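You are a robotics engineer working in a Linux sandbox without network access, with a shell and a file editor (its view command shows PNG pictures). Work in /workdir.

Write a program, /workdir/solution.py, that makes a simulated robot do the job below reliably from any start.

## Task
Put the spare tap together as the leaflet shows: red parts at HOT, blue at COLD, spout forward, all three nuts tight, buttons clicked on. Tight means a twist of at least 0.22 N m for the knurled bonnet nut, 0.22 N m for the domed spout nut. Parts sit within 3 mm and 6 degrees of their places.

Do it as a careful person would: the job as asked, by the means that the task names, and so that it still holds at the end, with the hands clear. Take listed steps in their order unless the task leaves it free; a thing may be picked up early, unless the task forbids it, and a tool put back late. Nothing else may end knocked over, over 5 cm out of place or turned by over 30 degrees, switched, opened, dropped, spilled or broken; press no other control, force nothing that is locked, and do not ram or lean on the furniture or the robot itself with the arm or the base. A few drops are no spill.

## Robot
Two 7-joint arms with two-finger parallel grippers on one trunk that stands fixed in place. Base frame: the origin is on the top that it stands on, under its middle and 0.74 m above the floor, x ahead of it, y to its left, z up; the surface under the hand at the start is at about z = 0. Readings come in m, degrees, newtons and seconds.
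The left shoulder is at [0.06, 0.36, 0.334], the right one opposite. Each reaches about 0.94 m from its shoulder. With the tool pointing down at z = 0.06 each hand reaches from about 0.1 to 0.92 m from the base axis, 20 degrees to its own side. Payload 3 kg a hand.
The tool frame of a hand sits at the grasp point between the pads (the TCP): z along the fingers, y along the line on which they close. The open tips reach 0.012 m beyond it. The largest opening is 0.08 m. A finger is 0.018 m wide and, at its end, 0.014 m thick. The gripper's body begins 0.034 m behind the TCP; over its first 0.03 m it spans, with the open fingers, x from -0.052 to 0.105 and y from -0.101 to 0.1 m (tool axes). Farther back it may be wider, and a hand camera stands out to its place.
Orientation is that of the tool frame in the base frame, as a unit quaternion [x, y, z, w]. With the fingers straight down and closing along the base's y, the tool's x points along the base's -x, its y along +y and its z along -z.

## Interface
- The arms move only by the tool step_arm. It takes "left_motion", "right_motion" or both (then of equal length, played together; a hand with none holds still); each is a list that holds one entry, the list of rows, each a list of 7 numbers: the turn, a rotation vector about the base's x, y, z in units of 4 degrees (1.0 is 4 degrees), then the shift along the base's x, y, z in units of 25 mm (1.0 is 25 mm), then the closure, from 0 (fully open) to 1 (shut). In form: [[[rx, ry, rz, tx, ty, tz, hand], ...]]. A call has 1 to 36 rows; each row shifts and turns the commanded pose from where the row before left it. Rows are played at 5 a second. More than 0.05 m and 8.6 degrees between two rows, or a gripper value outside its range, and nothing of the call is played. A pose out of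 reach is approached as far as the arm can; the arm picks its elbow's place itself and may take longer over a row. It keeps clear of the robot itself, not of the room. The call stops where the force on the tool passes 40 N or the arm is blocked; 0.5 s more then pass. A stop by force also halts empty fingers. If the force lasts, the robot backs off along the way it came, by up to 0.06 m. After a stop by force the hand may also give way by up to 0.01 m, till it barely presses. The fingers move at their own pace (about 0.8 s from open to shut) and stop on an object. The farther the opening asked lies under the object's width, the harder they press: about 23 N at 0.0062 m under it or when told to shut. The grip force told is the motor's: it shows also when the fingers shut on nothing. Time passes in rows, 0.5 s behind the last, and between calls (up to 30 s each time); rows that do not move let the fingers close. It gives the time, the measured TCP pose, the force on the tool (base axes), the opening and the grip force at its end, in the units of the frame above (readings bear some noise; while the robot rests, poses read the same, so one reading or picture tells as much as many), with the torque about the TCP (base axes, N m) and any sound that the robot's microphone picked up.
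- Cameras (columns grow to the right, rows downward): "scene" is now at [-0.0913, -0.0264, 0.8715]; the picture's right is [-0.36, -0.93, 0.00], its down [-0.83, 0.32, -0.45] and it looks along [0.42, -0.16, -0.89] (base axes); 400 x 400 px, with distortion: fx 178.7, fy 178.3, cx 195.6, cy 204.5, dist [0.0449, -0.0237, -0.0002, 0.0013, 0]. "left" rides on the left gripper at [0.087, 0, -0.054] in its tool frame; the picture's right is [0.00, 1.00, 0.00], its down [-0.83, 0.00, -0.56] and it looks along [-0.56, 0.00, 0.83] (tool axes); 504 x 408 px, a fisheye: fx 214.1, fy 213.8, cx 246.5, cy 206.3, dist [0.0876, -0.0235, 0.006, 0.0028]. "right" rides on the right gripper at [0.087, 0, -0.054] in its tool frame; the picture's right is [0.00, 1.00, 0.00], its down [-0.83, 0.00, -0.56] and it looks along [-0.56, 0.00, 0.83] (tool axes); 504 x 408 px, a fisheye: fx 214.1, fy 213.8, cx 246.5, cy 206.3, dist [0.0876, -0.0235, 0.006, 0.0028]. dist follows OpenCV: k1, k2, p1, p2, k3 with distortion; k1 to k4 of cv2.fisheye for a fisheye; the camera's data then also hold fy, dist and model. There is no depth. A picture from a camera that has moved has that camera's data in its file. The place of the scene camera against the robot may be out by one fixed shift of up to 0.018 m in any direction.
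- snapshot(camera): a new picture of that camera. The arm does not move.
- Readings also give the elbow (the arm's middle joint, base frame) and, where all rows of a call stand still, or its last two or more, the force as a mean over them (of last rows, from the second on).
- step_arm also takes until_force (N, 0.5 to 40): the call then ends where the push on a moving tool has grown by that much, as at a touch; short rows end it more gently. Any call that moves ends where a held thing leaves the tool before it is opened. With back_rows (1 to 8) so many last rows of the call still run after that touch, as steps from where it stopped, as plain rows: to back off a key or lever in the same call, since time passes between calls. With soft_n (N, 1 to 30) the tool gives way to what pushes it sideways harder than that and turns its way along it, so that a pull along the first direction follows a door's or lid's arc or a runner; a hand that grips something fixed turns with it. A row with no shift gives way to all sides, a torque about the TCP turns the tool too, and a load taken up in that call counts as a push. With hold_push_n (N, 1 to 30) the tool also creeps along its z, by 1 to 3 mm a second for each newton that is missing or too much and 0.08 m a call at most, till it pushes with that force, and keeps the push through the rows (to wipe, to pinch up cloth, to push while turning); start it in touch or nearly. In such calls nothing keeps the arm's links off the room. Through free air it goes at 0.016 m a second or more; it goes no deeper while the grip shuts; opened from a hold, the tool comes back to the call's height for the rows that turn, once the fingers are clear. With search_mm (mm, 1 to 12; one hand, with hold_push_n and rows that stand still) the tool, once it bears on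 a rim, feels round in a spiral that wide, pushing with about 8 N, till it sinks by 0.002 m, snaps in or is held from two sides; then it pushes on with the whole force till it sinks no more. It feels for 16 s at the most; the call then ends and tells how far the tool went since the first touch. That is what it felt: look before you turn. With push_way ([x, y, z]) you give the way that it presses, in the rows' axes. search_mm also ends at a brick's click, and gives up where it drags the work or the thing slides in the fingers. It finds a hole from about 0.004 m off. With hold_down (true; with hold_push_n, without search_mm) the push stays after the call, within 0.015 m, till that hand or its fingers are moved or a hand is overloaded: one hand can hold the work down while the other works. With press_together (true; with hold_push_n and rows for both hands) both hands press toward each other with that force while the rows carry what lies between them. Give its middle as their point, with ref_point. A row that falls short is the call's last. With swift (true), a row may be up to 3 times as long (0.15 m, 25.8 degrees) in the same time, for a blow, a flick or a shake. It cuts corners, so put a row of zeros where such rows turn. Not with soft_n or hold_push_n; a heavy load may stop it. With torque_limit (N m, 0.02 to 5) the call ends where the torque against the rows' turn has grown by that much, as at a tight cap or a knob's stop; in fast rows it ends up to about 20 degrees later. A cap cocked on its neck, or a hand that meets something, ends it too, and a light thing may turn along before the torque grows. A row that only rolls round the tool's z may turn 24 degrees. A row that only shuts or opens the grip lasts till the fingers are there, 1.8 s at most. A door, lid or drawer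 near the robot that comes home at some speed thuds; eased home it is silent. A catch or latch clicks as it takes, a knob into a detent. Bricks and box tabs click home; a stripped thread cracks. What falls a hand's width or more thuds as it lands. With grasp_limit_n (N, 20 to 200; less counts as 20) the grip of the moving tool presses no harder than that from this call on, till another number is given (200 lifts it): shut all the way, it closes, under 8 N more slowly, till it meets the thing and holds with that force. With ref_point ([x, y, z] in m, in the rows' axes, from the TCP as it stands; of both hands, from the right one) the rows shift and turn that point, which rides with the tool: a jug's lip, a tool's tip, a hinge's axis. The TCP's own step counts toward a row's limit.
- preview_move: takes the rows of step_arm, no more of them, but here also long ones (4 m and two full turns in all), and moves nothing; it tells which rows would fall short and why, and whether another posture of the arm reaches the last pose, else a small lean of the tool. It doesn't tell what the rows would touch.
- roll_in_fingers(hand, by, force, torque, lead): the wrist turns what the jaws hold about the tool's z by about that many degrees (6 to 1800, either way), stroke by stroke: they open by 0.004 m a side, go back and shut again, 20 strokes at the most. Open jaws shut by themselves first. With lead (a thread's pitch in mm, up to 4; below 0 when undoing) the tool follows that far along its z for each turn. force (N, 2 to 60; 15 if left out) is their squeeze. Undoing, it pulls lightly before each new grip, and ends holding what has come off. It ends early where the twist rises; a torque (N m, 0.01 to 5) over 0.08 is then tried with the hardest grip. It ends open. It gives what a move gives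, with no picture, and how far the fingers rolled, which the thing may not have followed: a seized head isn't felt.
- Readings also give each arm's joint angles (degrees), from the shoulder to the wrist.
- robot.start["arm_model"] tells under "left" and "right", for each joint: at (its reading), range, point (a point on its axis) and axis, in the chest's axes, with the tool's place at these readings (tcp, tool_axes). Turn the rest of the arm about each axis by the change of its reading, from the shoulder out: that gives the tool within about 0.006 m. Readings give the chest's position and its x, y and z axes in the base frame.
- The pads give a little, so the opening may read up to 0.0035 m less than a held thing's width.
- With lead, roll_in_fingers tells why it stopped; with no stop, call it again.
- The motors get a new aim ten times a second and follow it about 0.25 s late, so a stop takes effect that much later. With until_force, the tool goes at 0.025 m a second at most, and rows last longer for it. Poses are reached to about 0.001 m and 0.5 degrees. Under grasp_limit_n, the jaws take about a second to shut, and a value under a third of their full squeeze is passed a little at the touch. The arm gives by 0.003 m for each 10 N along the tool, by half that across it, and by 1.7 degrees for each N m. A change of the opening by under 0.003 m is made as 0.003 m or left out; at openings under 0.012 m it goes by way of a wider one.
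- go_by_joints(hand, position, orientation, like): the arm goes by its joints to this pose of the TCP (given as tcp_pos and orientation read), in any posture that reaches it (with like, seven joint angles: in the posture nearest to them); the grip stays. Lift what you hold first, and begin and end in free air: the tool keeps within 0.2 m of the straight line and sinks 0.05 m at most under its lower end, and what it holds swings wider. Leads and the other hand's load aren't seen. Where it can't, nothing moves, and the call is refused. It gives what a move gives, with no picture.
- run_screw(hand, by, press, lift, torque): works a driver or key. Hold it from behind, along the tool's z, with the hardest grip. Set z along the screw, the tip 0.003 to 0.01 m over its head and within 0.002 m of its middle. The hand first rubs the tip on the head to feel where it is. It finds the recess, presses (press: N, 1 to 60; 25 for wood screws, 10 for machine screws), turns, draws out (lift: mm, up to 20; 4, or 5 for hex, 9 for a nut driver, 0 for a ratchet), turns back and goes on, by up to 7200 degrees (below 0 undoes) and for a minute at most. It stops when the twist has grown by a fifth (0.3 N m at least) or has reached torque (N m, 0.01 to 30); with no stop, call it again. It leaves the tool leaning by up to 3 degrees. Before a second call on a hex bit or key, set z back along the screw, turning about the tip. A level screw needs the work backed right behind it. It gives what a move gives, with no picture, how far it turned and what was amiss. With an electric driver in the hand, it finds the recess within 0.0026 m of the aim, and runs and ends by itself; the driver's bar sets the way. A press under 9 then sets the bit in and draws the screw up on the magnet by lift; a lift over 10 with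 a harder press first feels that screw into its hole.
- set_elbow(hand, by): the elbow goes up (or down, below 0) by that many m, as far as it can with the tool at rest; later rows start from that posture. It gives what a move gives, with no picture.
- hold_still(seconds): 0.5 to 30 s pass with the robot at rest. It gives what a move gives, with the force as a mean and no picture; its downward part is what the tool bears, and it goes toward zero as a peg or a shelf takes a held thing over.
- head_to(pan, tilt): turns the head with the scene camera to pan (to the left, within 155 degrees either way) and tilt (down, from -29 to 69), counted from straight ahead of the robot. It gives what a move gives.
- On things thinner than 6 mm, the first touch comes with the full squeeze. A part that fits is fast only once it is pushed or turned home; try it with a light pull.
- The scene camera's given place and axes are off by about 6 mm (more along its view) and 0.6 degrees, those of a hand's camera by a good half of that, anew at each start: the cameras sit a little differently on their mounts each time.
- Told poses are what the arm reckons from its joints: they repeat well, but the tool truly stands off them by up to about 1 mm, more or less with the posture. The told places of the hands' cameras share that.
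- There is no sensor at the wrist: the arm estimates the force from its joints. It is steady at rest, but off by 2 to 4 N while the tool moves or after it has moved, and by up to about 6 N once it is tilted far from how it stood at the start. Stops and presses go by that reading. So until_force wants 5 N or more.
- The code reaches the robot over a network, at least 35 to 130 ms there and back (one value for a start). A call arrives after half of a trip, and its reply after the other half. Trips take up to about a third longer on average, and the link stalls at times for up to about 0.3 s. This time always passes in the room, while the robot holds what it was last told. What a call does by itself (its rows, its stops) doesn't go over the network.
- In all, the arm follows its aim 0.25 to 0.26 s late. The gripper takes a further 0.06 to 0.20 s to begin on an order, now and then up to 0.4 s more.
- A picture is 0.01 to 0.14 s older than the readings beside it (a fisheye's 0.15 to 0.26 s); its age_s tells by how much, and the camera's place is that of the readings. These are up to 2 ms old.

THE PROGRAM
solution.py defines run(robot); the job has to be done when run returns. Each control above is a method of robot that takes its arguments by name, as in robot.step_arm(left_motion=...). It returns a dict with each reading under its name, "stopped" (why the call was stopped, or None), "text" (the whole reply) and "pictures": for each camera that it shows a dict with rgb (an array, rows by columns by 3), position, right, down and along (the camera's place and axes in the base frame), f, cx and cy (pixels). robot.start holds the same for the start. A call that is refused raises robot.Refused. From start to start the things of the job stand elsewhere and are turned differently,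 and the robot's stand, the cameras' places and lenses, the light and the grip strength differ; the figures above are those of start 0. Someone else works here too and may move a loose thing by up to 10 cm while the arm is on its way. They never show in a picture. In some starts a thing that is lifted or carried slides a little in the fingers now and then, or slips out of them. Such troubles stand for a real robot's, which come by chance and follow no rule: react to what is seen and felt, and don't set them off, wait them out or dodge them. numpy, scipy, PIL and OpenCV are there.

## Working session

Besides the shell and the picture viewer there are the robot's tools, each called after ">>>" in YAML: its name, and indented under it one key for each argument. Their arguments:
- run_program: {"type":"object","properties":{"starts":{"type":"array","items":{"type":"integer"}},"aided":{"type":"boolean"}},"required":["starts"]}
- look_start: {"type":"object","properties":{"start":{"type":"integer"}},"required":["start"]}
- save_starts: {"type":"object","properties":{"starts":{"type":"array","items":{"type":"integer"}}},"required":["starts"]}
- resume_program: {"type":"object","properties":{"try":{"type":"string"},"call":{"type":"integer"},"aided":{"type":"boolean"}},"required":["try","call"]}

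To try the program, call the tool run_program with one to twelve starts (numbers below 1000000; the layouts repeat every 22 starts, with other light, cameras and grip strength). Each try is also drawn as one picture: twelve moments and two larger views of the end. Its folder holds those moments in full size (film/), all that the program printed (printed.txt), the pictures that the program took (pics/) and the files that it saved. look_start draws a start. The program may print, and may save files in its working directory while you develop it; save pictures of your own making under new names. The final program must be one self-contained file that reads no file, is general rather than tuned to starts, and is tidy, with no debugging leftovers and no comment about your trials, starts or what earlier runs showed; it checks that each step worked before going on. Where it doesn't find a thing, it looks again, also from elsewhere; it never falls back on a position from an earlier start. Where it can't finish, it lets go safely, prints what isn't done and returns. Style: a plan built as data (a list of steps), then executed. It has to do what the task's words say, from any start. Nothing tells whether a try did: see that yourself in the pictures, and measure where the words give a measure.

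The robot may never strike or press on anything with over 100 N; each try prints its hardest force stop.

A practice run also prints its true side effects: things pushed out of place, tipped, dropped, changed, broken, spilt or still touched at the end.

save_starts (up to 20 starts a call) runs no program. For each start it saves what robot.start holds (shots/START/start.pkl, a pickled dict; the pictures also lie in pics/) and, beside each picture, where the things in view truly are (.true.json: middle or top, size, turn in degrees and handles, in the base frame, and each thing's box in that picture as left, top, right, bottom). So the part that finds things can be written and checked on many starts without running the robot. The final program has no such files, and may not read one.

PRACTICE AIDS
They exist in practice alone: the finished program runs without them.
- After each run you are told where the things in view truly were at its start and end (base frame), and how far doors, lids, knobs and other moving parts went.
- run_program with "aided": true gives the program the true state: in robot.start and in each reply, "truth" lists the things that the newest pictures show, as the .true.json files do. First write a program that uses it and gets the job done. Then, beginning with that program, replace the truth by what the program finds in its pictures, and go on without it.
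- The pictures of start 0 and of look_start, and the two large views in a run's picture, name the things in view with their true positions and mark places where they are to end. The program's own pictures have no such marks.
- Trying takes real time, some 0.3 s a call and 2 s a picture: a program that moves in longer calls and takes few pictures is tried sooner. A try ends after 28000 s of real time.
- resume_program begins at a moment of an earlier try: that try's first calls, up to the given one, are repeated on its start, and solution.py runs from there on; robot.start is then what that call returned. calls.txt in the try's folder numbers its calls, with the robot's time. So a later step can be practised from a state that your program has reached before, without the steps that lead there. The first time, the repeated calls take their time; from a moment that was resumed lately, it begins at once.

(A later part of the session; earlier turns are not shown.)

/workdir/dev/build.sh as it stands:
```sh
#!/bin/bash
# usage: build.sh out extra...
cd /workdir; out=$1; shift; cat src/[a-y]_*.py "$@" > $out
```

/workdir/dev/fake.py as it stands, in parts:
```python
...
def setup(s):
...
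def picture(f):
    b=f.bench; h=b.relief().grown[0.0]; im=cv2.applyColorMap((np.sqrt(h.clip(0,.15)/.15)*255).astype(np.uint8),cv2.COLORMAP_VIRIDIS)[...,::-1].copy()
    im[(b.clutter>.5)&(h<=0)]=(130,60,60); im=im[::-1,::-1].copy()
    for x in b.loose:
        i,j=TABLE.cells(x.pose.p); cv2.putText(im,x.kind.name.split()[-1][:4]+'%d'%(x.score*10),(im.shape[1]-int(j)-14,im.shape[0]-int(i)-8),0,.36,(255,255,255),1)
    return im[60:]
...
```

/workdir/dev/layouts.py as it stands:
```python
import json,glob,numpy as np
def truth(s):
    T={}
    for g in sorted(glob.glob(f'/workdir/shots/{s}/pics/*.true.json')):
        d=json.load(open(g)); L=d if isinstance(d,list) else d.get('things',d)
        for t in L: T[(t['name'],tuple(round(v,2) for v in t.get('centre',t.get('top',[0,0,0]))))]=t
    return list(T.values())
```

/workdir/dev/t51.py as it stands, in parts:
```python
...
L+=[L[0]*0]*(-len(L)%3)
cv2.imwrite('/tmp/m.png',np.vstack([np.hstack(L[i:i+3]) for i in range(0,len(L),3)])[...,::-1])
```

```bash
cd /workdir; cat dev/fake.py; cat dev/ds.py; cat dev/log.py | head -120; cat dev/r1.py dev/r3.py dev/res.sh dev/v.sh dev/w.sh
```

```text
from data import *
import lib
Arm.grips=lambda s:True
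class Fake:
    class Refused(Exception): pass
    def __init__(s,start):
        s.start=start; s.st=dict(start); s.n=0; s.rows=0
    def set_elbow(s,**k): return dict(s.st,text='')
    def preview_move(s,**k): return {'text':''}
    def step_arm(s,**k):
        s.n+=1
        for side in('left','right'):
            if side+'_motion' in k:
                p=np.array(s.st[side+'_tcp_pos']); R=Rotation.from_quat(s.st[side+'_orientation'])
                for r in k[side+'_motion'][0]:
                    assert length(r[3:6])*0.025<0.0501 and (length(r[:3])*4<8.6 or length(r[:2])<0.05),r
                    p=p+np.array(r[3:6])*0.025; R=Rotation.from_rotvec(np.array(r[:3])*4,degrees=True)*R; s.rows+=1
                s.st[side+'_tcp_pos']=p; s.st[side+'_orientation']=R.as_quat(); s.st[side+'_opening']=0.08*(1-r[6])
        return dict(s.st,stopped='t' if 'torque_limit' in k else None,text='heard: snap')
class F(Fitter):
    def look_closely(s,arm,seen,relief):
        P=arm.polar(arm.pose); a=s.A[0]; print(arm.side[0],seen.kind.name.split()[-1],*(seen.pose.p[:2]*1000).round().astype(int),'L%.0f c%.0f'%(length(P[3:5]),a.cost)+(' SHOVE%s'%(a.shove[:2]*1000).round() if a.shove is not None else ' off%.0f'%(a.grasp.local(a.entry.p)[1]*1000) if abs(a.grasp.local(a.entry.p)[1])>.001 else ''),end=';') if a.cost>8 or not a.suits else None; return seen
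    def come_down(s,seen,A): s.A=A; return super().come_down(seen,A)
    def look_for(s,seen):
        if seen.score<.38: print('look',end=';'); return
        if seen not in s.bench.loose: seen.score=.9; s.bench.loose.append(seen)
    def scan(s,p,h=0): return []
    def find(s,kind,count=1):
        f=[x for x in s.bench.sightings(kind) if x.score>.38][:count]
        if not f: print('MISSING',kind.name,end=';')
        return f or [Sighting(kind,Pose(vec(.4,-.65,0)))]
    def sight_port(s,st,axis): return axis
    def line_up(s,axis,R,h): s.worker.move(Pose(axis+UP*h,R)@s.worker.held.pose.inverse()); return axis
    def confirm(s,*a): pass
    def screw(s,*a): pass
    def sight_fitted_spout(s,sp):
        if not all(s.peek(sp.middle,h,.1) for h in (100,260)): print('NOPEEK',end=';')
    def swing(s,sp,a): print('swing%.0f'%a,end=';'); super().swing(sp,a)
    def pass_spout(s,g,t,ap,gr): print(' pass',ap,round(TUBE.local(gr.p)[0]*1000),round(roll_round_tube(gr)),end=';'); super().pass_spout(g,t,ap,gr)
    @staticmethod
    def check_grip(a): pass
class V0:
    tool=Pose(np.zeros(3))
    def blank(s,p): pass
Arm.look=lambda s:V0()

import os
def setup(s):
    f=F(Fake(pickle.load(open(f'/workdir/shots/{s%22}/start.pkl','rb')))); f.helper,f.worker=f.arms; f.sweep(); path=f'/workdir/dev/bench{s}.pkl'
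    if not os.path.exists(path):
        V,tap,T,C=scene(s); W=[v for v in V if v.tag in('survey','calib')]
        b=Bench(tap,f.arms,W); b.take_stock(W); N=lambda L:[(x.kind.name,x.pose.p,x.pose.R,x.score) for x in L]
        pickle.dump(dict(tap=(tap.p,tap.R),fixtures=b.fixtures.astype(np.float16),clutter=b.clutter.astype(np.float16),loose=N(b.loose)),open(path,'wb'))
    st=pickle.load(open(path,'rb'))
    b=f.bench=Bench.__new__(Bench); b.tap=Pose(*st['tap']); b.fixtures=st['fixtures'].astype(np.float32); b.clutter=st['clutter'].astype(np.float32)
    X=TABLE.xy[...,0]-b.tap.p[0]; i=TABLE.cells(b.tap.p+vec(.25,0,0))[0]; band=(X>0.255)&(X<.283)&(b.fixtures>0.8)&(TABLE.xy[...,1]-b.tap.p[1]>-.528)
    b.fixtures=np.where(band,b.fixtures[i][None,:]*(b.fixtures[i][None,:]<.8),b.fixtures)
    b.loose=[Sighting(BYNAME[n],Pose(p,R),sc) for n,p,R,sc in st['loose']]; b.fitted=[]; b.snags=[]; b.top=st.get('top',TABLE.xy[...,1]>-.55); b.inspected=[]
    return f
def picture(f):
    b=f.bench; h=b.relief().grown[0.0]; im=cv2.applyColorMap((np.sqrt(h.clip(0,.15)/.15)*255).astype(np.uint8),cv2.COLORMAP_VIRIDIS)[...,::-1].copy()
    im[(b.clutter>.5)&(h<=0)]=(130,60,60); im=im[::-1,::-1].copy()
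    for x in b.loose:
        i,j=TABLE.cells(x.pose.p); cv2.putText(im,x.kind.name.split()[-1][:4]+'%d'%(x.score*10),(im.shape[1]-int(j)-14,im.shape[0]-int(i)-8),0,.36,(255,255,255),1)
    return im[60:]
if __name__=='__main__':
  for s in map(int,sys.argv[1:]):
    f=setup(s); print('START',s,end=': ')
    t0=time.time()
    for a,st in [(f.clear_the_way,PLAN)]+[(f.carry_out,st) for st in PLAN]:
        if not f.insist(a,st): print('FAILED',end=''); f.worker.held=f.helper.held=None
        print(end='|')
    print(' %.0fs'%(time.time()-t0),flush=True)
from data import *
import layouts
RUN={s:f'034_start{s}' for s in range(2,8)}; RUN.update({s:f'037_start{s}' for s in (0,8,11,12,13,14)}); RUN.update({s:f'038_start{s}' for s in (15,16,17,18,19,10)}); RUN[1]='026_start1'; RUN[9]='029_start9'
KEY = dict(zip(KINDS + (SPOUT,), ['rubber valve seat', 'red cart', 'blue cart', 'bonnet', 'acrylic knob', 'red index', 'blue index', 'diverter', 'bearing ring', 'domed', 'swivel spout']))
def pics(run):
    out=[]; f=open(f'/workdir/runs/{run}/shots.pkl','rb')
    while True:
        try: out.append(pickle.load(f))
        except EOFError: return out
def truth(s):
    T={}
    for t in layouts.truth(s)+[t for c in pics(RUN[s]) if c['tag'] in('sweep','round_the_tap') for t in c['truth']]:
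        T[(t['name'],round(t['centre'][0],2),round(t['centre'][1],2))]=t
    return list(T.values())
def state(s,k=0): return pickle.load(open(f'/workdir/runs/{RUN[s]}/state{k}.pkl','rb'))
def survey(s): return [v for v in shots(RUN[s]) if v.tag in('sweep','round_the_tap','survey') and v.step is None]
def whatis(T,p,r=0.012):
    t=min(T,key=lambda t:length(vec(*t['centre'][:2])-p[:2])); d=length(vec(*t['centre'][:2])-p[:2])
    return (t['name'] if d<r else None),d
class A0:
    def __init__(s,y): s.shoulder=vec(0.06,y,0.334)
def tap_of(s):
    if s==9: return Pose(vec(.39,-.2,0))
    return Pose(*state(s)['tap'])
def bench(s,V=None):
    V=V or survey(s); tap=tap_of(s); W=[v for v in V if v.tag=='sweep']
    b=Bench(tap,[A0(.36),A0(-.36)],W); U=W+[v for v in V if v.tag!='sweep' and v.side=='right']; b.take_stock(U); return b,U
def report(s,b,T):
    out=[]
    for x in b.loose:
        p=x.pose.p; n=x.kind.name; sc=x.score
        if n=='spout':
            t=[t for t in T if 'swivel' in t['name']][0]; out.append('spout%.2f e%.0f'%(sc,1000*length(x.pose@vec(.08,0,.036)-t['centre']))); continue
        nm,d=whatis(T,p); ok=nm and KEY[x.kind] in nm
        if not ok:
            if length(p-b.tap.p)<.5: out.append(f'F:{n.split()[-1]}{sc:.2f}({p[0]*1000:.0f},{p[1]*1000:.0f})')
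        elif sc<0.7: out.append(f'{n.split()[-1]}{sc:.2f}')
    for k in KINDS+(SPOUT,):
        need=2 if k in(SEAT,BONNET_NUT,KNOB,RING) else 1
        have=sum(1 for x in b.loose if x.kind is k and (k is SPOUT or KEY[k] in (whatis(T,x.pose.p)[0] or '')))
        if have<need: out.append('MISS '+k.name)
    print(s,' '.join(out),flush=True)
def save(s,b):
    N=lambda L:[(x.kind.name,x.pose.p,x.pose.R,x.score) for x in L]
    pickle.dump(dict(tap=(b.tap.p,b.tap.R),fixtures=b.fixtures.astype(np.float16),clutter=b.clutter.astype(np.float16),top=b.top,loose=N(b.loose)),open(f'/workdir/dev/bench{s}.pkl','wb'))
if __name__=='__main__':
    for s in map(int,sys.argv[1:]):
        b,U=bench(s); report(s,b,truth(s)); save(s,b)
import pickle, traceback, time as _time, zlib
np.set_printoptions(precision=1, suppress=True, linewidth=200)
class Spy:
    """dev: logs calls, keeps pictures and truth"""
    def __init__(s, robot):
        s.r = robot; s.start = robot.start; s.Refused = robot.Refused; s.shots = []; s.truth = []; s.tag = ''; s.t = 0; s.f = open('calls.log', 'w'); s.n = 0; s.step = None
    def __getattr__(s, name):
        def call(**kw):
            r = getattr(s.r, name)(**kw); s.n += 1
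            if 'time_s' in r: s.t = r['time_s']
            if 'right_joint angles' in r: s.q = {k: np.array(r[k + '_joint angles']) for k in ('left', 'right')}
            if r.get('truth'): s.truth = r['truth']
            if name == 'snapshot': s.last = r['pictures'][kw['camera']]; s.truth = r.get('truth') or []
            side = 'left' if 'left_motion' in kw else 'right'
            extra = [l for l in r['text'].split('\n') if l.startswith(('heard', 'stopped')) or 'would fall' in l]
            o = {k: v for k, v in kw.items() if 'motion' not in k}
            if name == 'step_arm':
                m = np.array(kw[side + '_motion'][0]); g = lambda k: np.array(r[f'{side}_{k}'])
                print(s.n, f'{s.t:.0f}', s.tag, side[0], len(m), 'rz%.0f dz%.1f c%.2f' % (m[:, 2].sum() * 4, m[:, 5].sum() * 25, m[-1, 6]), o or '', g('tcp_pos') * 1000, 'F', g('wrist_force'), 'Tz%.2f' % g('wrist_torque')[2], 'op%.1f gf%.0f' % (g('opening') * 1000, g('gripper_force')), [e[:60] for e in extra] or '', ('\n   TEXT ' + r['text'].split('time_s')[0][:500]) if 'search_mm' in kw else '', file=s.f, flush=True)
            elif name != 'preview_move' or extra: print(s.n, name, o, [e[:200] for e in extra], file=s.f, flush=True)
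            return r
        return call
SPY = None
def say(*a, quiet=True):
    if not quiet: print(f'[{SPY.n} {SPY.t:.0f}s]', *a, flush=True)
    print(f'## [{SPY.n} {SPY.t:.0f}s]', *a, file=SPY.f, flush=True)
KEY = dict(zip(KINDS + (SPOUT,), ['rubber valve seat', 'red cart', 'blue cart', 'bonnet', 'acrylic knob', 'red index', 'blue index', 'diverter', 'bearing ring', 'domed', 'swivel spout']))
MID = dict(zip(KINDS + (SPOUT,), [vec(0, 0, z * MM) for z in (6, 30, 30, 8, 16, 5, 5, 17, 4, 13)] + [vec(.08, 0, .036)]))
def err(kind, pose):
    c = pose @ MID[kind]; T = [t for t in SPY.truth if KEY[kind] in t['name']]
    if not T: return 'no truth'
    t = min(T, key=lambda t: length(t['centre'] - c))
    return f"true-est {(t['centre'] - c) * 1000} tilt {t['tilt']}/{angle_between(pose.R[:, 2], UP):.0f}" + (f" yaw {t['yaw']}/{bearing(pose.R[:, 0]) + 90:.0f}" if kind is SPOUT else '')
def hook(cls, name, after=None, before=None):
    old = getattr(cls, name); static = isinstance(cls.__dict__.get(name), staticmethod)
    def new(*a, **k):
        tag = SPY.tag
        if name != 'look': SPY.tag = name
        if before: before(*a, **k)
        try: r = old(*a, **k)
        finally: SPY.tag = tag
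        if after: after(r, *a, **k)
        return r
    setattr(cls, name, staticmethod(new) if static else new)
def _look(v, arm):
    c = dict(SPY.last); c['rgb'] = cv2.imencode('.png', c['rgb'])[1]
    c.update(p=arm.pose.p, R=arm.pose.R, opening=arm.opening, cor=arm.correction, gain=arm.gain, side=arm.side, q=SPY.q[arm.side], tag=SPY.tag, n=SPY.n, truth=SPY.truth, step=getattr(SPY, 'step', None),
             held=arm.held and (arm.held.kind.name, arm.held.pose.p, arm.held.pose.R))
    with open('shots.pkl', 'ab') as f: pickle.dump(c, f)
    if arm.held and SPY.truth and SPY.tag != 'look_twice': say('   held', err(arm.held.kind, arm.pose @ arm.held.pose), 'op%.1f' % (arm.opening * 1000), quiet=True)
hook(Arm, 'look', _look)
def _survey(r, s):
    say('tap', s.bench.tap.p * 1000, round(bearing(s.bench.tap.R[:, 0]), 2), [(a.correction * 1000) for a in s.arms])
    say(' '.join(f'{x.kind.name}:{x.score:.2f}({x.pose.p[0]*1000:.0f},{x.pose.p[1]*1000:.0f})' for x in s.bench.loose))
hook(Scout, 'survey', _survey)
hook(Scout, 'scan', before=lambda s, p, *a: say('  scan', p * 1000))
hook(Scout, 'sweep'); hook(Scout, 'round_the_tap')
hook(Handler, 'look_closely', lambda r, s, arm, seen, relief: say('  close', seen.kind.name, seen.pose.p[:2] * 1000, arm.side, 'lean%.0f' % angle_between(-arm.pose.R[:, 2], UP), r and f'{r.score:.2f} moved {(r.pose.p - seen.pose.p)[:2] * 1000} ' + err(r.kind, r.pose)))
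hook(Handler, 'take', lambda r, s, *a: r and (r.arm.look(), None))
hook(Handler, 'set_aside', lambda r, s, arm: say('  set aside', s.bench.loose[-1].kind.name, s.bench.loose[-1].pose.p * 1000))
hook(Handler, 'pass_spout', lambda r, s, g, t, *a: t.look(), before=lambda s, g, t, apart, gr: say('  pass', g.side, apart, 'stations', TUBE.local(g.held.pose.inverse().p)[0] * 1000 // 1, TUBE.local(gr.p)[0] * 1000 // 1, 'roll %.0f' % roll_round_tube(gr)))
hook(Fitter, 'sight_port', lambda r, s, step, axis: say('  port', (r - axis)[:2] * 1000))
hook(Handler, 'come_down', lambda r, s, seen, A: r and (r.cost > 8 or not r.suits) and say('  c%.0f' % r.cost, 'SHOVE' * (r.shove is not None), 'unsuited' * (not r.suits)))
hook(Fitter, 'come_over')
hook(Fitter, 'lower', lambda r, s, step, *a: say('  foot %.1f' % ((s.worker.pose @ s.worker.held.pose).p[2] * 1000 - step.rests * 1000), s.worker.force, s.worker.heard))
hook(Fitter, 'confirm', lambda r, s, step, axis: say('  done', err(step.kind, Pose(axis + UP * step.home))))
_sh = shows_home
def shows_home(*a):
    r = _sh(*a)
    if not r: say('  NOTHOME')
    return r
hook(Fitter, 'line_up'); hook(Fitter, 'press_home', before=lambda *a: say('  PRESS')); hook(Fitter, 'swing', before=lambda s, sp, a: say('  swing %.1f' % a))
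hook(Fitter, 'lower_spout', lambda r, s, step, *a: say('  foot %.1f' % ((s.worker.pose @ s.worker.held.pose).p[2] * 1000 - step.rests * 1000), s.worker.force))
hook(Fitter, 'sight_fitted_spout', lambda r, s, sp: say('  spout z%.1f' % (sp.pose.p[2] * 1000), err(SPOUT, sp.pose)))
hook(Fitter, 'screw', lambda r, s, step, axis: say('  turned %.0f' % s.turned[step]))
_ti = Trouble.__init__
def _trouble(s, *a):
    _ti(s, *a); say('TROUBLE', a[0][:90], '@', '>'.join(f.name for f in traceback.extract_stack()[-9:-1] if f.name not in ('new', 'run', 'insist', '<module>')))
Trouble.__init__ = _trouble
def _step(s, step):
    SPY.step = PLAN.index(step); say('STEP', SPY.step, step.name)
    b = s.bench; N = lambda L: [(x.kind.name, x.pose.p, x.pose.R, x.score) for x in L]
    pickle.dump(dict(n=SPY.n, tap=(b.tap.p, b.tap.R), fixtures=b.fixtures.astype(np.float16), clutter=b.clutter.astype(np.float16), top=b.top, shown=b.shown.astype(np.float16), inspected=b.inspected, loose=N(b.loose), fitted=N(b.fitted), cor=[a.correction for a in s.arms], gain=[a.gain for a in s.arms], closure=[a.closure for a in s.arms], worker=s.arms.index(s.worker)), open(f'state{SPY.step}.pkl', 'wb'))
hook(Fitter, 'carry_out', before=_step)
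def brief():
    import sys
    t, e, tb = sys.exc_info()
    return f'{t.__name__}: {e} @ ' + ' > '.join(f'{f.name}:{f.lineno}' for f in traceback.extract_tb(tb) if f.name not in ('new', 'run'))

def restore(f, path):
    st = pickle.load(open(path, 'rb')); N = lambda L: [Sighting(BYNAME[n], Pose(p, R), sc) for n, p, R, sc in L]
    b = f.bench = Bench.__new__(Bench); b.tap = Pose(*st['tap']); b.fixtures = st['fixtures'].astype(np.float32); b.clutter = st['clutter'].astype(np.float32)
    b.top = st.get('top', TABLE.xy[..., 1] > -0.5); b.snags = []; b.shown = st['shown'].astype(np.float32); b.inspected = st['inspected']; f.assembled = [s.placed(b.tap) for s in PLAN if s.by != 'swivel']; b.loose, b.fitted = N(st['loose']), N(st['fitted']); f.worker = f.arms[st['worker']]; f.helper = f.arms[1 - st['worker']]
    for a, c, g, k in zip(f.arms, st['cor'], st['gain'], st['closure']): a.correction, a.gain, a.closure = c, g, k
BYNAME = {k.name: k for k in KINDS + (SPOUT,)}

_run = run
def run(robot):
    global SPY
    SPY = Spy(robot)
    try: _run(SPY)
    except Exception: say(SPY.step, brief(), quiet=False)
    say('end', quiet=False)

def run(robot):
    global SPY
    SPY = Spy(robot); f = Fitter(SPY)
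    restore(f, STATE); first = int(STATE.split('state')[-1][:-4])
    try:
        for step in PLAN[first:globals().get('LAST', 99)]:
            if not f.insist(f.carry_out, step): break
        f.insist(f.stand_down); say('finished', quiet=False)
    except Exception:
        say(SPY.step, brief(), quiet=False)
#!/bin/bash
# res.sh RUN STEP [runner]: build a resuming solution with the state embedded
cd /workdir; python - "$@" <<'P'
import sys,pickle,zlib,base64,glob,os
d=glob.glob(f'/workdir/runs/{sys.argv[1]}*')[0]; raw=open(f'{d}/state{sys.argv[2]}.pkl','rb').read()
open('/tmp/st.py','w').write(f"\nimport base64\nSTATE='state{sys.argv[2]}.pkl'\nopen(STATE,'wb').write(zlib.decompress(base64.b64decode({base64.b64encode(zlib.compress(raw))!r})))\n")
print(os.path.basename(d),'call',pickle.loads(raw)['n'])
P
dev/build.sh solution.py dev/log.py /tmp/st.py ${3:-dev/r3.py}
#!/bin/bash
# v.sh RUNGLOB [from step]: compact log
for d in /workdir/runs/$1*; do echo "== $(basename $d)"; grep -h "##" $d/calls.log | grep -v "spout:\|seat:" | sed -E 's/^## \[[0-9]+ [0-9]+s\] +//; s/true-est//; s/ tilt 0\/0//; s/ +/ /g; s/\[ /[/g' | tr '\n' ';' | sed 's/STEP/\n/g' | awk -v f=${2:-0} 'NR==1&&f==0 || NR>1&&$1>=f'; echo; done
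#!/bin/bash
# w.sh RUN STEP [n]: raw log from the start of a step, without plain looks
awk -v s="STEP $2 " 'index($0,s){f=1} f' /workdir/runs/$1/calls.log | grep -v "snapshot\| r 1 rz0 dz0.0\| l 1 rz0 dz0.0" | sed -E 's/ +/ /g; s/Tz[-0-9.]+ //; s/ would fall short: row/ short:/; s/the arm would meet/meets/; s/; no clear posture.*//; s/; another posture.*/ ALT/' | cut -c1-${4:-170} | head -${3:-30}
```

```bash
cd /workdir; cat dev/data.py; cat src/b_view.py | sed -n 1,262p
```

```text
import sys; sys.path.insert(0,'/workdir/dev')
from lib import *; import pickle, glob, time, cam, re
np.set_printoptions(precision=2,suppress=True,linewidth=200)
def load():
    D={}
    for f in sorted(glob.glob('/workdir/runs/*/data.pkl')):
        D[int(re.search(r'start(\d+)',f).group(1))]=pickle.load(open(f,'rb'))
    return dict(sorted(D.items()))
def draw(view,shape,pose,half=60,scale=4,**kw):
    c=view.project(pose@np.mean([(a+b)/2 for a,b,r in shape.pieces],0))
    M=np.array([[scale,0,(half-c[0])*scale],[0,scale,(half-c[1])*scale]],float)
    im=cv2.warpAffine(view.rgb,M,(2*half*scale,2*half*scale),flags=cv2.INTER_CUBIC).clip(0,255).astype(np.uint8)
    P,_=shape.outline(pose.local(view.pose.p),**kw)
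    for u,v in (view.project(pose@P)-c+half)*scale:
        cv2.circle(im,(int(u*16),int(v*16)),12,(255,0,255),-1,cv2.LINE_AA,4)
    return im[::-1,::-1].copy()
def scene(s,D=None):
    d=(D or load())[s]; f=f'/workdir/dev/cal{s}.pkl'
    import os
    if os.path.exists(f): C=pickle.load(open(f,'rb'))
    else:
        C={}
        for side in ('right','left'):
            V=[View(c,c['p'],0.08,np.zeros(6),1.0) for c in d['shots'] if c['tag'] in('calib','survey','close') and c['side']==side and (c['tag']=='calib' or length(c['position'][:2]-d['tap'][0][:2])<0.25)]
            cor,tap,sh=calibrate(V,Pose(*d['tap']),0.005); C[side]=(cor,tap.p,tap.R,sh,white_balance(V,tap))
        pickle.dump(C,open(f,'wb'))
    V=[]
    for c in d['shots']:
        v=View(c,c['p'],c['opening'],C[c['side']][0],C[c['side']][4]); v.tag=c['tag']; v.side=c['side']; v.name=c.get('name'); v.centre=c.get('centre'); V.append(v)
    return V,Pose(*C['right'][1:3]),d['truth'],C
def flat(v,x,y,z,half,res):
    n=int(round(half/res)); g=np.arange(-n,n+1)*res; X,Y=np.meshgrid(x-g,y-g,indexing='ij')
    return v.colours(np.stack([X,Y,np.full_like(X,z)],-1))[0].clip(0,255).astype(np.uint8)
def shots(run):
    out=[]; f=open(glob.glob(f'/workdir/runs/{run}/shots.pkl')[0],'rb')
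    while True:
        try: c=pickle.load(f)
        except EOFError: break
        c['rgb']=cv2.imdecode(c['rgb'],1); out.append(c)
    last={c['side']:c for c in out}
    V=[]
    for c in out:
        early=c['step'] is None; k=last[c['side']] if early else c
        v=View(c,c['p'],c['opening'],k['cor'],k['gain'])
        for a in('tag','side','n','truth','step','opening'): setattr(v,a,c[a])
        v.arm=Pose(c['p'],c['R']); v.held=c['held'] and Sighting(BYNAME[c['held'][0]],Pose(*c['held'][1:]),1); v.pic=c
        V.append(v)
    return V
BYNAME={k.name:k for k in KINDS+(SPOUT,)}
def u8(v): return v.rgb.clip(0,255).astype(np.uint8)[::-1,::-1].copy()
# ---------------------------------------------------------------- pictures

CAMERA_MOUNT = Pose(vec(0.087, 0, -0.0534), np.array([[0, -0.8268, -0.5625], [1, 0, 0], [0, -0.5625, 0.8268]]))
FIELD_OF_VIEW = 1.10    # radians from the optical axis


def hand_boxes(opening):
    """The hand as boxes in the tool frame: (low corner, high corner)."""
    gap = opening / 2 / MM
    boxes = [((-23, -103, -70), (23, 103, -34)), ((-32, -103, -108), (32, 103, -60)),
             ((-54, -18, -80), (-28, 18, -42)), ((72, -15, -83), (108, 15, -46)),
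             ((28, -6, -100), (75, 6, -66)), ((-47, -47, -215), (47, 47, -108)),
             ((-25, -92, -152), (25, 92, -108))]
    for near, far, low, high, half in ((0, 15, -8, 12, 9.5), (4, 21, -18, -6, 10), (10, 27, -34, -16, 11)):
        boxes.append(((-half, gap + near, low), (half, gap + far, high)))
        boxes.append(((-half, -gap - far, low), (half, -gap - near, high)))
    return np.array(boxes, float) * MM


def box_points(low, high, spacing):
    axes = [np.linspace(a, b, int(np.ceil((b - a) / spacing)) + 1) for a, b in zip(low, high)]
    grid = np.stack(np.meshgrid(*axes, indexing="ij"), -1)
    skin = np.ones(grid.shape[:3], bool)
    skin[1:-1, 1:-1, 1:-1] = False
    return grid[skin]


def disc(radius):
    return cv2.getStructuringElement(cv2.MORPH_ELLIPSE, (2 * radius + 1,) * 2)


def look_up(image, pixels):
    """Bilinear samples of an image at pixel positions of any shape."""
    flat = np.asarray(pixels, np.float32).reshape(-1, 2)
    count = len(flat)
    flat = np.pad(flat, ((0, -count % 256 + 256), (0, 0))).reshape(-1, 256, 2)
    out = cv2.remap(image, flat, None, cv2.INTER_LINEAR)
    return out.reshape((-1,) + image.shape[2:])[:count].reshape(np.shape(pixels)[:-1] + image.shape[2:])


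def edge_grain(rgb, scale):
    """Edges of either polarity as cosine and sine of twice their normal's angle from the rows' direction."""
    tone = np.log(rgb + 20)
    dx, dy = (cv2.Sobel(tone, cv2.CV_32F, *order, scale=0.125 * scale) for order in ((0, 1), (1, 0)))
    strength = (dx * dx + dy * dy).sum(-1) + 0.04 ** 2
    return (dx * dx - dy * dy).sum(-1) / strength, 2 * (dx * dy).sum(-1) / strength


class View:
    """A hand camera's picture with its fisheye lens and its place."""

    def __init__(self, picture, tool_place, opening, correction, gain):
        axes = np.array([picture[k] for k in ("right", "down", "along")], float).T
        self.tool = Pose(tool_place, axes @ CAMERA_MOUNT.R.T)
        self.told = self.tool @ CAMERA_MOUNT
        self.focus = vec(picture["f"], picture["fy"])
        self.middle = vec(picture["cx"], picture["cy"])
        self.lens = np.append(np.array(picture["dist"], float)[::-1], 1.0)
        self.raw = cv2.GaussianBlur(np.asarray(picture["rgb"], np.float32), (0, 0), 0.6)
        self.balance(gain)
        self.correct(correction)
        self._find_free_pixels(opening)
        self.in_sight = np.ones(TABLE.shape, bool)      # the cells that nothing is known to hide

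    def balance(self, gain):
        self.rgb = self.raw * np.asarray(gain, np.float32)

    def correct(self, correction):
        """Apply the camera's offset from its told place, given in its own frame."""
        self.pose = self.told @ Pose(np.zeros(3)).nudged(correction)

    def from_the_tool(self):
        """The same view with the tool's frame for its base, as it sees what the hand holds."""
        view = copy.copy(self)
        view.pose = self.tool.inverse() @ self.pose
        return view

    def _pixels(self, q):
        radial = np.hypot(q[..., 0], q[..., 1]) + 1e-12
        theta = np.minimum(np.arctan2(radial, q[..., 2]), 1.5)
        scale = theta * np.polyval(self.lens, theta * theta) / radial
        return self.middle + self.focus * q[..., :2] * scale[..., None]

    def project(self, points):
        return self._pixels(self.pose.local(points))

    def _find_free_pixels(self, opening):
        """Free is 1 where the picture shows the room, 0 on the hand and outside the lens."""
        free = np.zeros(self.rgb.shape[:2], np.uint8)
        radius = self.focus[0] * FIELD_OF_VIEW * np.polyval(self.lens, FIELD_OF_VIEW ** 2)
        cv2.circle(free, tuple(int(v) for v in self.middle), int(radius), 1, -1)
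        free[:2] = free[-2:] = free[:, :2] = free[:, -2:] = 0
        self.free = free.astype(np.float32)
        boxes = hand_boxes(opening)
        self.blank(self.tool @ np.concatenate([box_points(*box, 3 * MM) for box in (*boxes[:2], *boxes[-6:])]))

    def blank(self, points):
        """Ignore what lies behind these points."""
        cover = np.zeros(self.free.shape, np.uint8)
        u, v = np.rint(self.project(points)).astype(int).T
        inside = (u >= 0) & (u < cover.shape[1]) & (v >= 0) & (v < cover.shape[0])
        cover[v[inside], u[inside]] = 1
        self.free[cv2.erode(cv2.dilate(cover, disc(8)), disc(5)) > 0] = 0

    def colours(self, points):
        """The colours at these points, and whether the picture shows them."""
        pixels = self.project(points)
        return look_up(self.rgb, pixels), look_up(self.free, pixels) > 0.99

    def worth(self, points):
        """A weight that is high where the view is near and steep."""
        sight = self.pose.p - points
        return np.maximum(sight[..., 2], 0) ** 3 / np.square(sight).sum(-1) ** 2.5

    def shows(self, points):
        """Whether the picture shows what stands on the table at these points."""
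        return self.colours(points)[1] & self.in_sight[TABLE.cells(points)]


def nearest_views(views, point, count):
    """The views that show this point, the closest first."""
    showing = [view for view in views if view.shows(np.array([point]))[0]]
    return sorted(showing, key=lambda view: length(view.pose.p - point))[:count]


class Grid:
    """Cells over a rectangle of the table; rows run along x, columns along y."""

    def __init__(self, low, high, cell):
        self.low, self.cell = np.array(low[:2], float), cell
        self.xy = np.stack(np.meshgrid(np.arange(low[0], high[0], cell), np.arange(low[1], high[1], cell),
                                       indexing="ij"), -1)
        self.shape = self.xy.shape[:2]

    @classmethod
    def around(cls, centre, reach, cell):
        return cls(np.array(centre[:2]) - reach, np.array(centre[:2]) + reach, cell)

    def at_height(self, z):
        return np.dstack([self.xy, np.full(self.shape, z)])

    def cells(self, points):
        """Indices of the cells under these points; the nearest cell for a point outside."""
        index = np.rint((points[..., :2] - self.low) / self.cell).astype(int)
        return index[..., 0].clip(0, self.shape[0] - 1), index[..., 1].clip(0, self.shape[1] - 1)

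    def read(self, image, points):
        return look_up(np.asarray(image, np.float32), ((points[..., :2] - self.low) / self.cell)[..., ::-1])

    def peaks(self, score, apart, least):
        """Local maxima as (score, xy), the best first."""
        top = (score == ndimage.maximum_filter(score, int(apart / self.cell) * 2 + 1)) & (score > least)
        return sorted(((float(score[i, j]), self.xy[i, j]) for i, j in np.argwhere(top)), key=lambda t: -t[0])


TABLE = Grid((-0.04, -0.78), (0.76, 0.38), 2 * MM)


def ramp(value, zero, one):
    return np.clip((value - zero) / (one - zero), 0, 1)


def brass(rgb):
    r, g, b = np.moveaxis(rgb, -1, 0) + 10
    return ramp(g / b, 1.25, 2.1) * ramp(g / r, 0.55, 0.68) * ramp(g / r, 1.1, 0.95)


def red(rgb):
    r, g, b = np.moveaxis(rgb, -1, 0) + 6
    return ramp(r / np.maximum(g, b), 1.3, 2.1) * ramp(b / g, 0.55, 0.75)


def blue(rgb):
    r, g, b = np.moveaxis(rgb, -1, 0) + 6
    return ramp(b / r, 1.35, 2.0) * ramp(b / g, 1.15, 1.5)


def yellowness(rgb):
    return (rgb[..., 0] + rgb[..., 1]) / 2 - rgb[..., 2]


def goldenness(rgb):
    return np.log((np.minimum(rgb[..., 0], rgb[..., 1]) + 10) / (rgb[..., 2] + 10))


def whiteness(rgb):
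    return np.log(np.minimum(np.minimum(rgb[..., 0], rgb[..., 1]), rgb[..., 2]) + 20)


def darkness(rgb):
    """Black is darker than any dim colour."""
    r, g, b = np.moveaxis(rgb, -1, 0) + 10
    most = np.maximum(np.maximum(r, g), b)
    return np.minimum(np.minimum(r, g), b) / most - np.log(most)


@functools.lru_cache(maxsize=None)
def band(inner, outer, cell):
    """A kernel that takes the mean between two radii, and the bearing of each of its cells."""
    steps = np.arange(-int(outer / cell) - 1, int(outer / cell) + 2) * cell
    x, y = np.meshgrid(steps, steps, indexing="ij")
    kernel = ramp(np.hypot(x, y), inner - cell / 2, inner + cell / 2) * ramp(np.hypot(x, y), outer + cell / 2, outer - cell / 2)
    return (kernel / kernel.sum()).astype(np.float32), np.arctan2(y, x).astype(np.float32)


class Layer:
    """One view laid flat on level points, with evidence for circles and colours in it."""

    def __init__(self, view, points, cell):
        self.cell = cell
        self.rgb, self.shown = view.colours(points)

    def edge(self):
        return edge_grain(self.rgb, MM / self.cell)

    def mean(self, image, inner, outer):
        return cv2.filter2D(np.asarray(image, np.float32), -1, band(inner, outer, self.cell)[0])

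    def circle(self, radius):
        """How much of a circle of this radius about each cell is drawn by edges."""
        kernel, angle = band(radius - 0.7 * MM, radius + 0.7 * MM, self.cell)
        return sum(cv2.filter2D(part, -1, kernel * wave(2 * angle)) for part, wave in zip(self.edge, (np.cos, np.sin)))


def fuse(views, grid, z, measure, count=1, margin=0.0, doubt=0.2, screened=True):
    """The mean of the maps that measure makes of each view's layer at this height."""
    points = grid.at_height(z).astype(np.float32)
    total, weights = np.zeros((count,) + grid.shape, np.float32), np.full(grid.shape, doubt, np.float32)
    for view in views:
        useful = np.argwhere(view.colours(points[::8, ::8])[1] & (view.worth(points[::8, ::8]) > 0.7)) * 8
        if len(useful):
            window = tuple(slice(max(low - 12, 0), high + 12) for low, high in zip(useful.min(0), useful.max(0)))
            layer = Layer(view, points[window], grid.cell)
            weight = view.worth(points[window]) * cv2.erode(layer.shown.astype(np.uint8), disc(int(margin / grid.cell)))
            if screened:
                weight *= view.in_sight[TABLE.cells(points[window])]
            total[:, window[0], window[1]] += weight * measure(layer)
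            weights[window] += weight
    return total / weights


class Turned:
    """A grid's maps turned so that their rows run along a heading, where strips are quickly summed."""

    def __init__(self, grid, heading):
        self.grid, self.side = grid, int(np.hypot(*grid.shape))
        R = turn("z", -heading)[:2, :2]
        self.matrix = np.column_stack([R, vec(*grid.shape[::-1]) / 2 - R @ vec(self.side, self.side) / 2])

    def of(self, image):
        return cv2.warpAffine(image, self.matrix, (self.side,) * 2, flags=cv2.INTER_LINEAR | cv2.WARP_INVERSE_MAP)

    def back(self, image):
        return cv2.warpAffine(image, self.matrix, self.grid.shape[::-1])

    def strip(self, image, half, offset=(0, 0)):
        """The mean over a rectangle of these half sides (along, across), so far from each cell."""
        size = [2 * int(side / self.grid.cell) + 1 for side in half[::-1]]
        return np.roll(cv2.blur(image, size), [-round(shift / self.grid.cell) for shift in offset], (0, 1))
```

```bash
cd /workdir; dev/build.sh dev/lib.py; cd dev; export OMP_NUM_THREADS=1 OPENBLAS_NUM_THREADS=1; sed -i "s/RUN\[9\]='029_start9'/RUN[9]='042_start9'/" ds.py; (timeout 550 python fake.py 0 1 2 3 4 5 6 7 8 10 > /tmp/f0.txt 2>&1 &  timeout 550 python fake.py 11 12 13 14 15 16 17 18 19 > /tmp/f1.txt 2>&1; wait); cat /tmp/f0.txt /tmp/f1.txt | tr '\n' ' ' | sed 's/START/\n/g; s/|\+/|/g' | cut -c1-700
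```

```text
 0: |r seat 483 -47 L0 c48 SHOVE[28. -8.];r seat 511 -55 L15 c22 off4;|r spout 237 -549 L21 c11;| 45s 
 1: |r spout 416 -365 L0 c18; pass 130 125 -169; pass 190 40 1;| 46s 
 2: |r knob 608 101 L7 c25 off4;|r diverter 255 -302 L30 c9;|r spout 266 -558 L28 c13;|l ring 170 -306 L45 c27 off8;| 113s 
 3: r ring 210 -293 L40 c9;|l seat 145 -204 L15 c9;|Trouble: no arm finds a way to the rubber seat. Trouble: no arm finds a way to the rubber seat. Trouble: no arm finds a way to the rubber seat. Trouble: no arm finds a way to the rubber seat. Trouble: no arm finds a way to the rubber seat. Trouble: no arm finds a way to the rubber seat. FAILED|r diverter 382 -217 L30 c14;| 42s 
 4: |r knob 93 21 L50 c19;| 20s 
 5: l ring 198 -262 L40 c14;|l spout 251 -433 L8 c23;| 20s 
 6: |r seat 507 -80 L7 c15;|r cartridge 162 -214 L40 c9;|r knob 602 122 L7 c8;|r diverter 119 39 L40 c10;|r spout 330 -516 L21 c10;| 27s 
 7: |r seat 345 -151 L15 c9;|r spout 192 -308 L32 c12; pass 180 115 147; pass 150 40 -3;| 21s 
 8: |r seat 196 -294 L40 c12;|r spout 393 -451 L0 c14; pass 130 125 -171; pass 190 40 -1;| 36s 
 10: |MISSING rubber seat;|l nut 59 -124 L15 c12;|l ring 194 -377 L22 c27;|r spout 268 -300 L20 c13; pass 190 125 84; pass 100 40 -16;|r ring 222 -299 L45 c14;| 83s 
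 11: MISSING blue button;|r cartridge 156 -242 L40 c11;|MISSING blue button;Trouble: no arm finds a way to the blue button. MISSING blue button;Trouble: no arm finds a way to the blue button. MISSING blue button;Trouble: no arm finds a way to the blue button. MISSING blue button;Trouble: no arm finds a way to the blue button. MISSING blue button;Trouble: no arm finds a way to the blue button. MISSING blue button;Trouble: no arm finds a way to the blue button. FAILED|r ring 189 -463 L40 c12;|r spout 327 -539 L10 c10; pass 190 125 12; pass 100 40 -88; pass 190 125 102; pass 100 40 2;|swing40;|r ring 363 -512 L22 c12;| 86s 
 12: |r cartridge 92 -12 L50 c24;|l button 362 -305 L40 c11;|r spout 444 -361 L13 c9;| 17s 
 13: |r seat 142 -268 L50 c19;|r cartridge 147 -220 L40 c10;|l button 379 -285 L45 c12;|look;look;l spout 248 -321 L29 c20;| 25s 
 14: r ring 198 -343 L45 c13;|r seat 623 -15 L0 c34 off-8;|Trouble: the hand has no room for the knob at HOT. |swing30;| 77s 
 15: |r seat 118 1 L22 c15;|l button 263 -286 L30 c12;|r spout 278 -335 L30 c14;| 30s 
 16: |r nut 97 60 L50 c14;|r spout 322 -380 L5 c9;| 34s 
 17: MISSING blue button;|MISSING blue button;|r spout 311 -281 L27 c16;|l ring 107 -237 L22 c13;|l nut 576 111 L0 c30 off-8;| 109s 
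 18: r diverter 489 -344 L14 c12;|r spout 240 -367 L6 c9;|r ring 173 -362 L45 c41 SHOVE[28.  8.];l ring 201 -355 L15 c23;| 50s 
 19: |r nut 112 16 L50 c14;|r spout 230 -570 L2 c13;|r ring 227 -375 L30 c9;|r nut 559 21 L20 c10;| 25s 
```

```bash
cd /workdir/dev; export OMP_NUM_THREADS=1 OPENBLAS_NUM_THREADS=1; cat t51.py; cat > t60.py <<'E'
from fake import *
ims=[]
for s in map(int,sys.argv[1:]):
    f=setup(s); im=picture(f); cv2.putText(im,str(s),(5,20),0,.7,(255,255,255),2); ims.append(im)
while len(ims)%2: ims.append(ims[0]*0)
cv2.imwrite('/tmp/m.png',np.vstack([np.hstack(ims[i:i+2]) for i in range(0,len(ims),2)])[...,::-1])
E
python t60.py 3 12 13 7 10 2
```

```text
from fake import *
L=[]
for s in map(int,sys.argv[1:]):
    im=picture(setup(s))[:,40:520].copy(); cv2.putText(im,str(s),(4,16),0,.6,(255,0,0),2); L.append(im[:310])
L+=[L[0]*0]*(-len(L)%3)
cv2.imwrite('/tmp/m.png',np.vstack([np.hstack(L[i:i+3]) for i in range(0,len(L),3)])[...,::-1])
```

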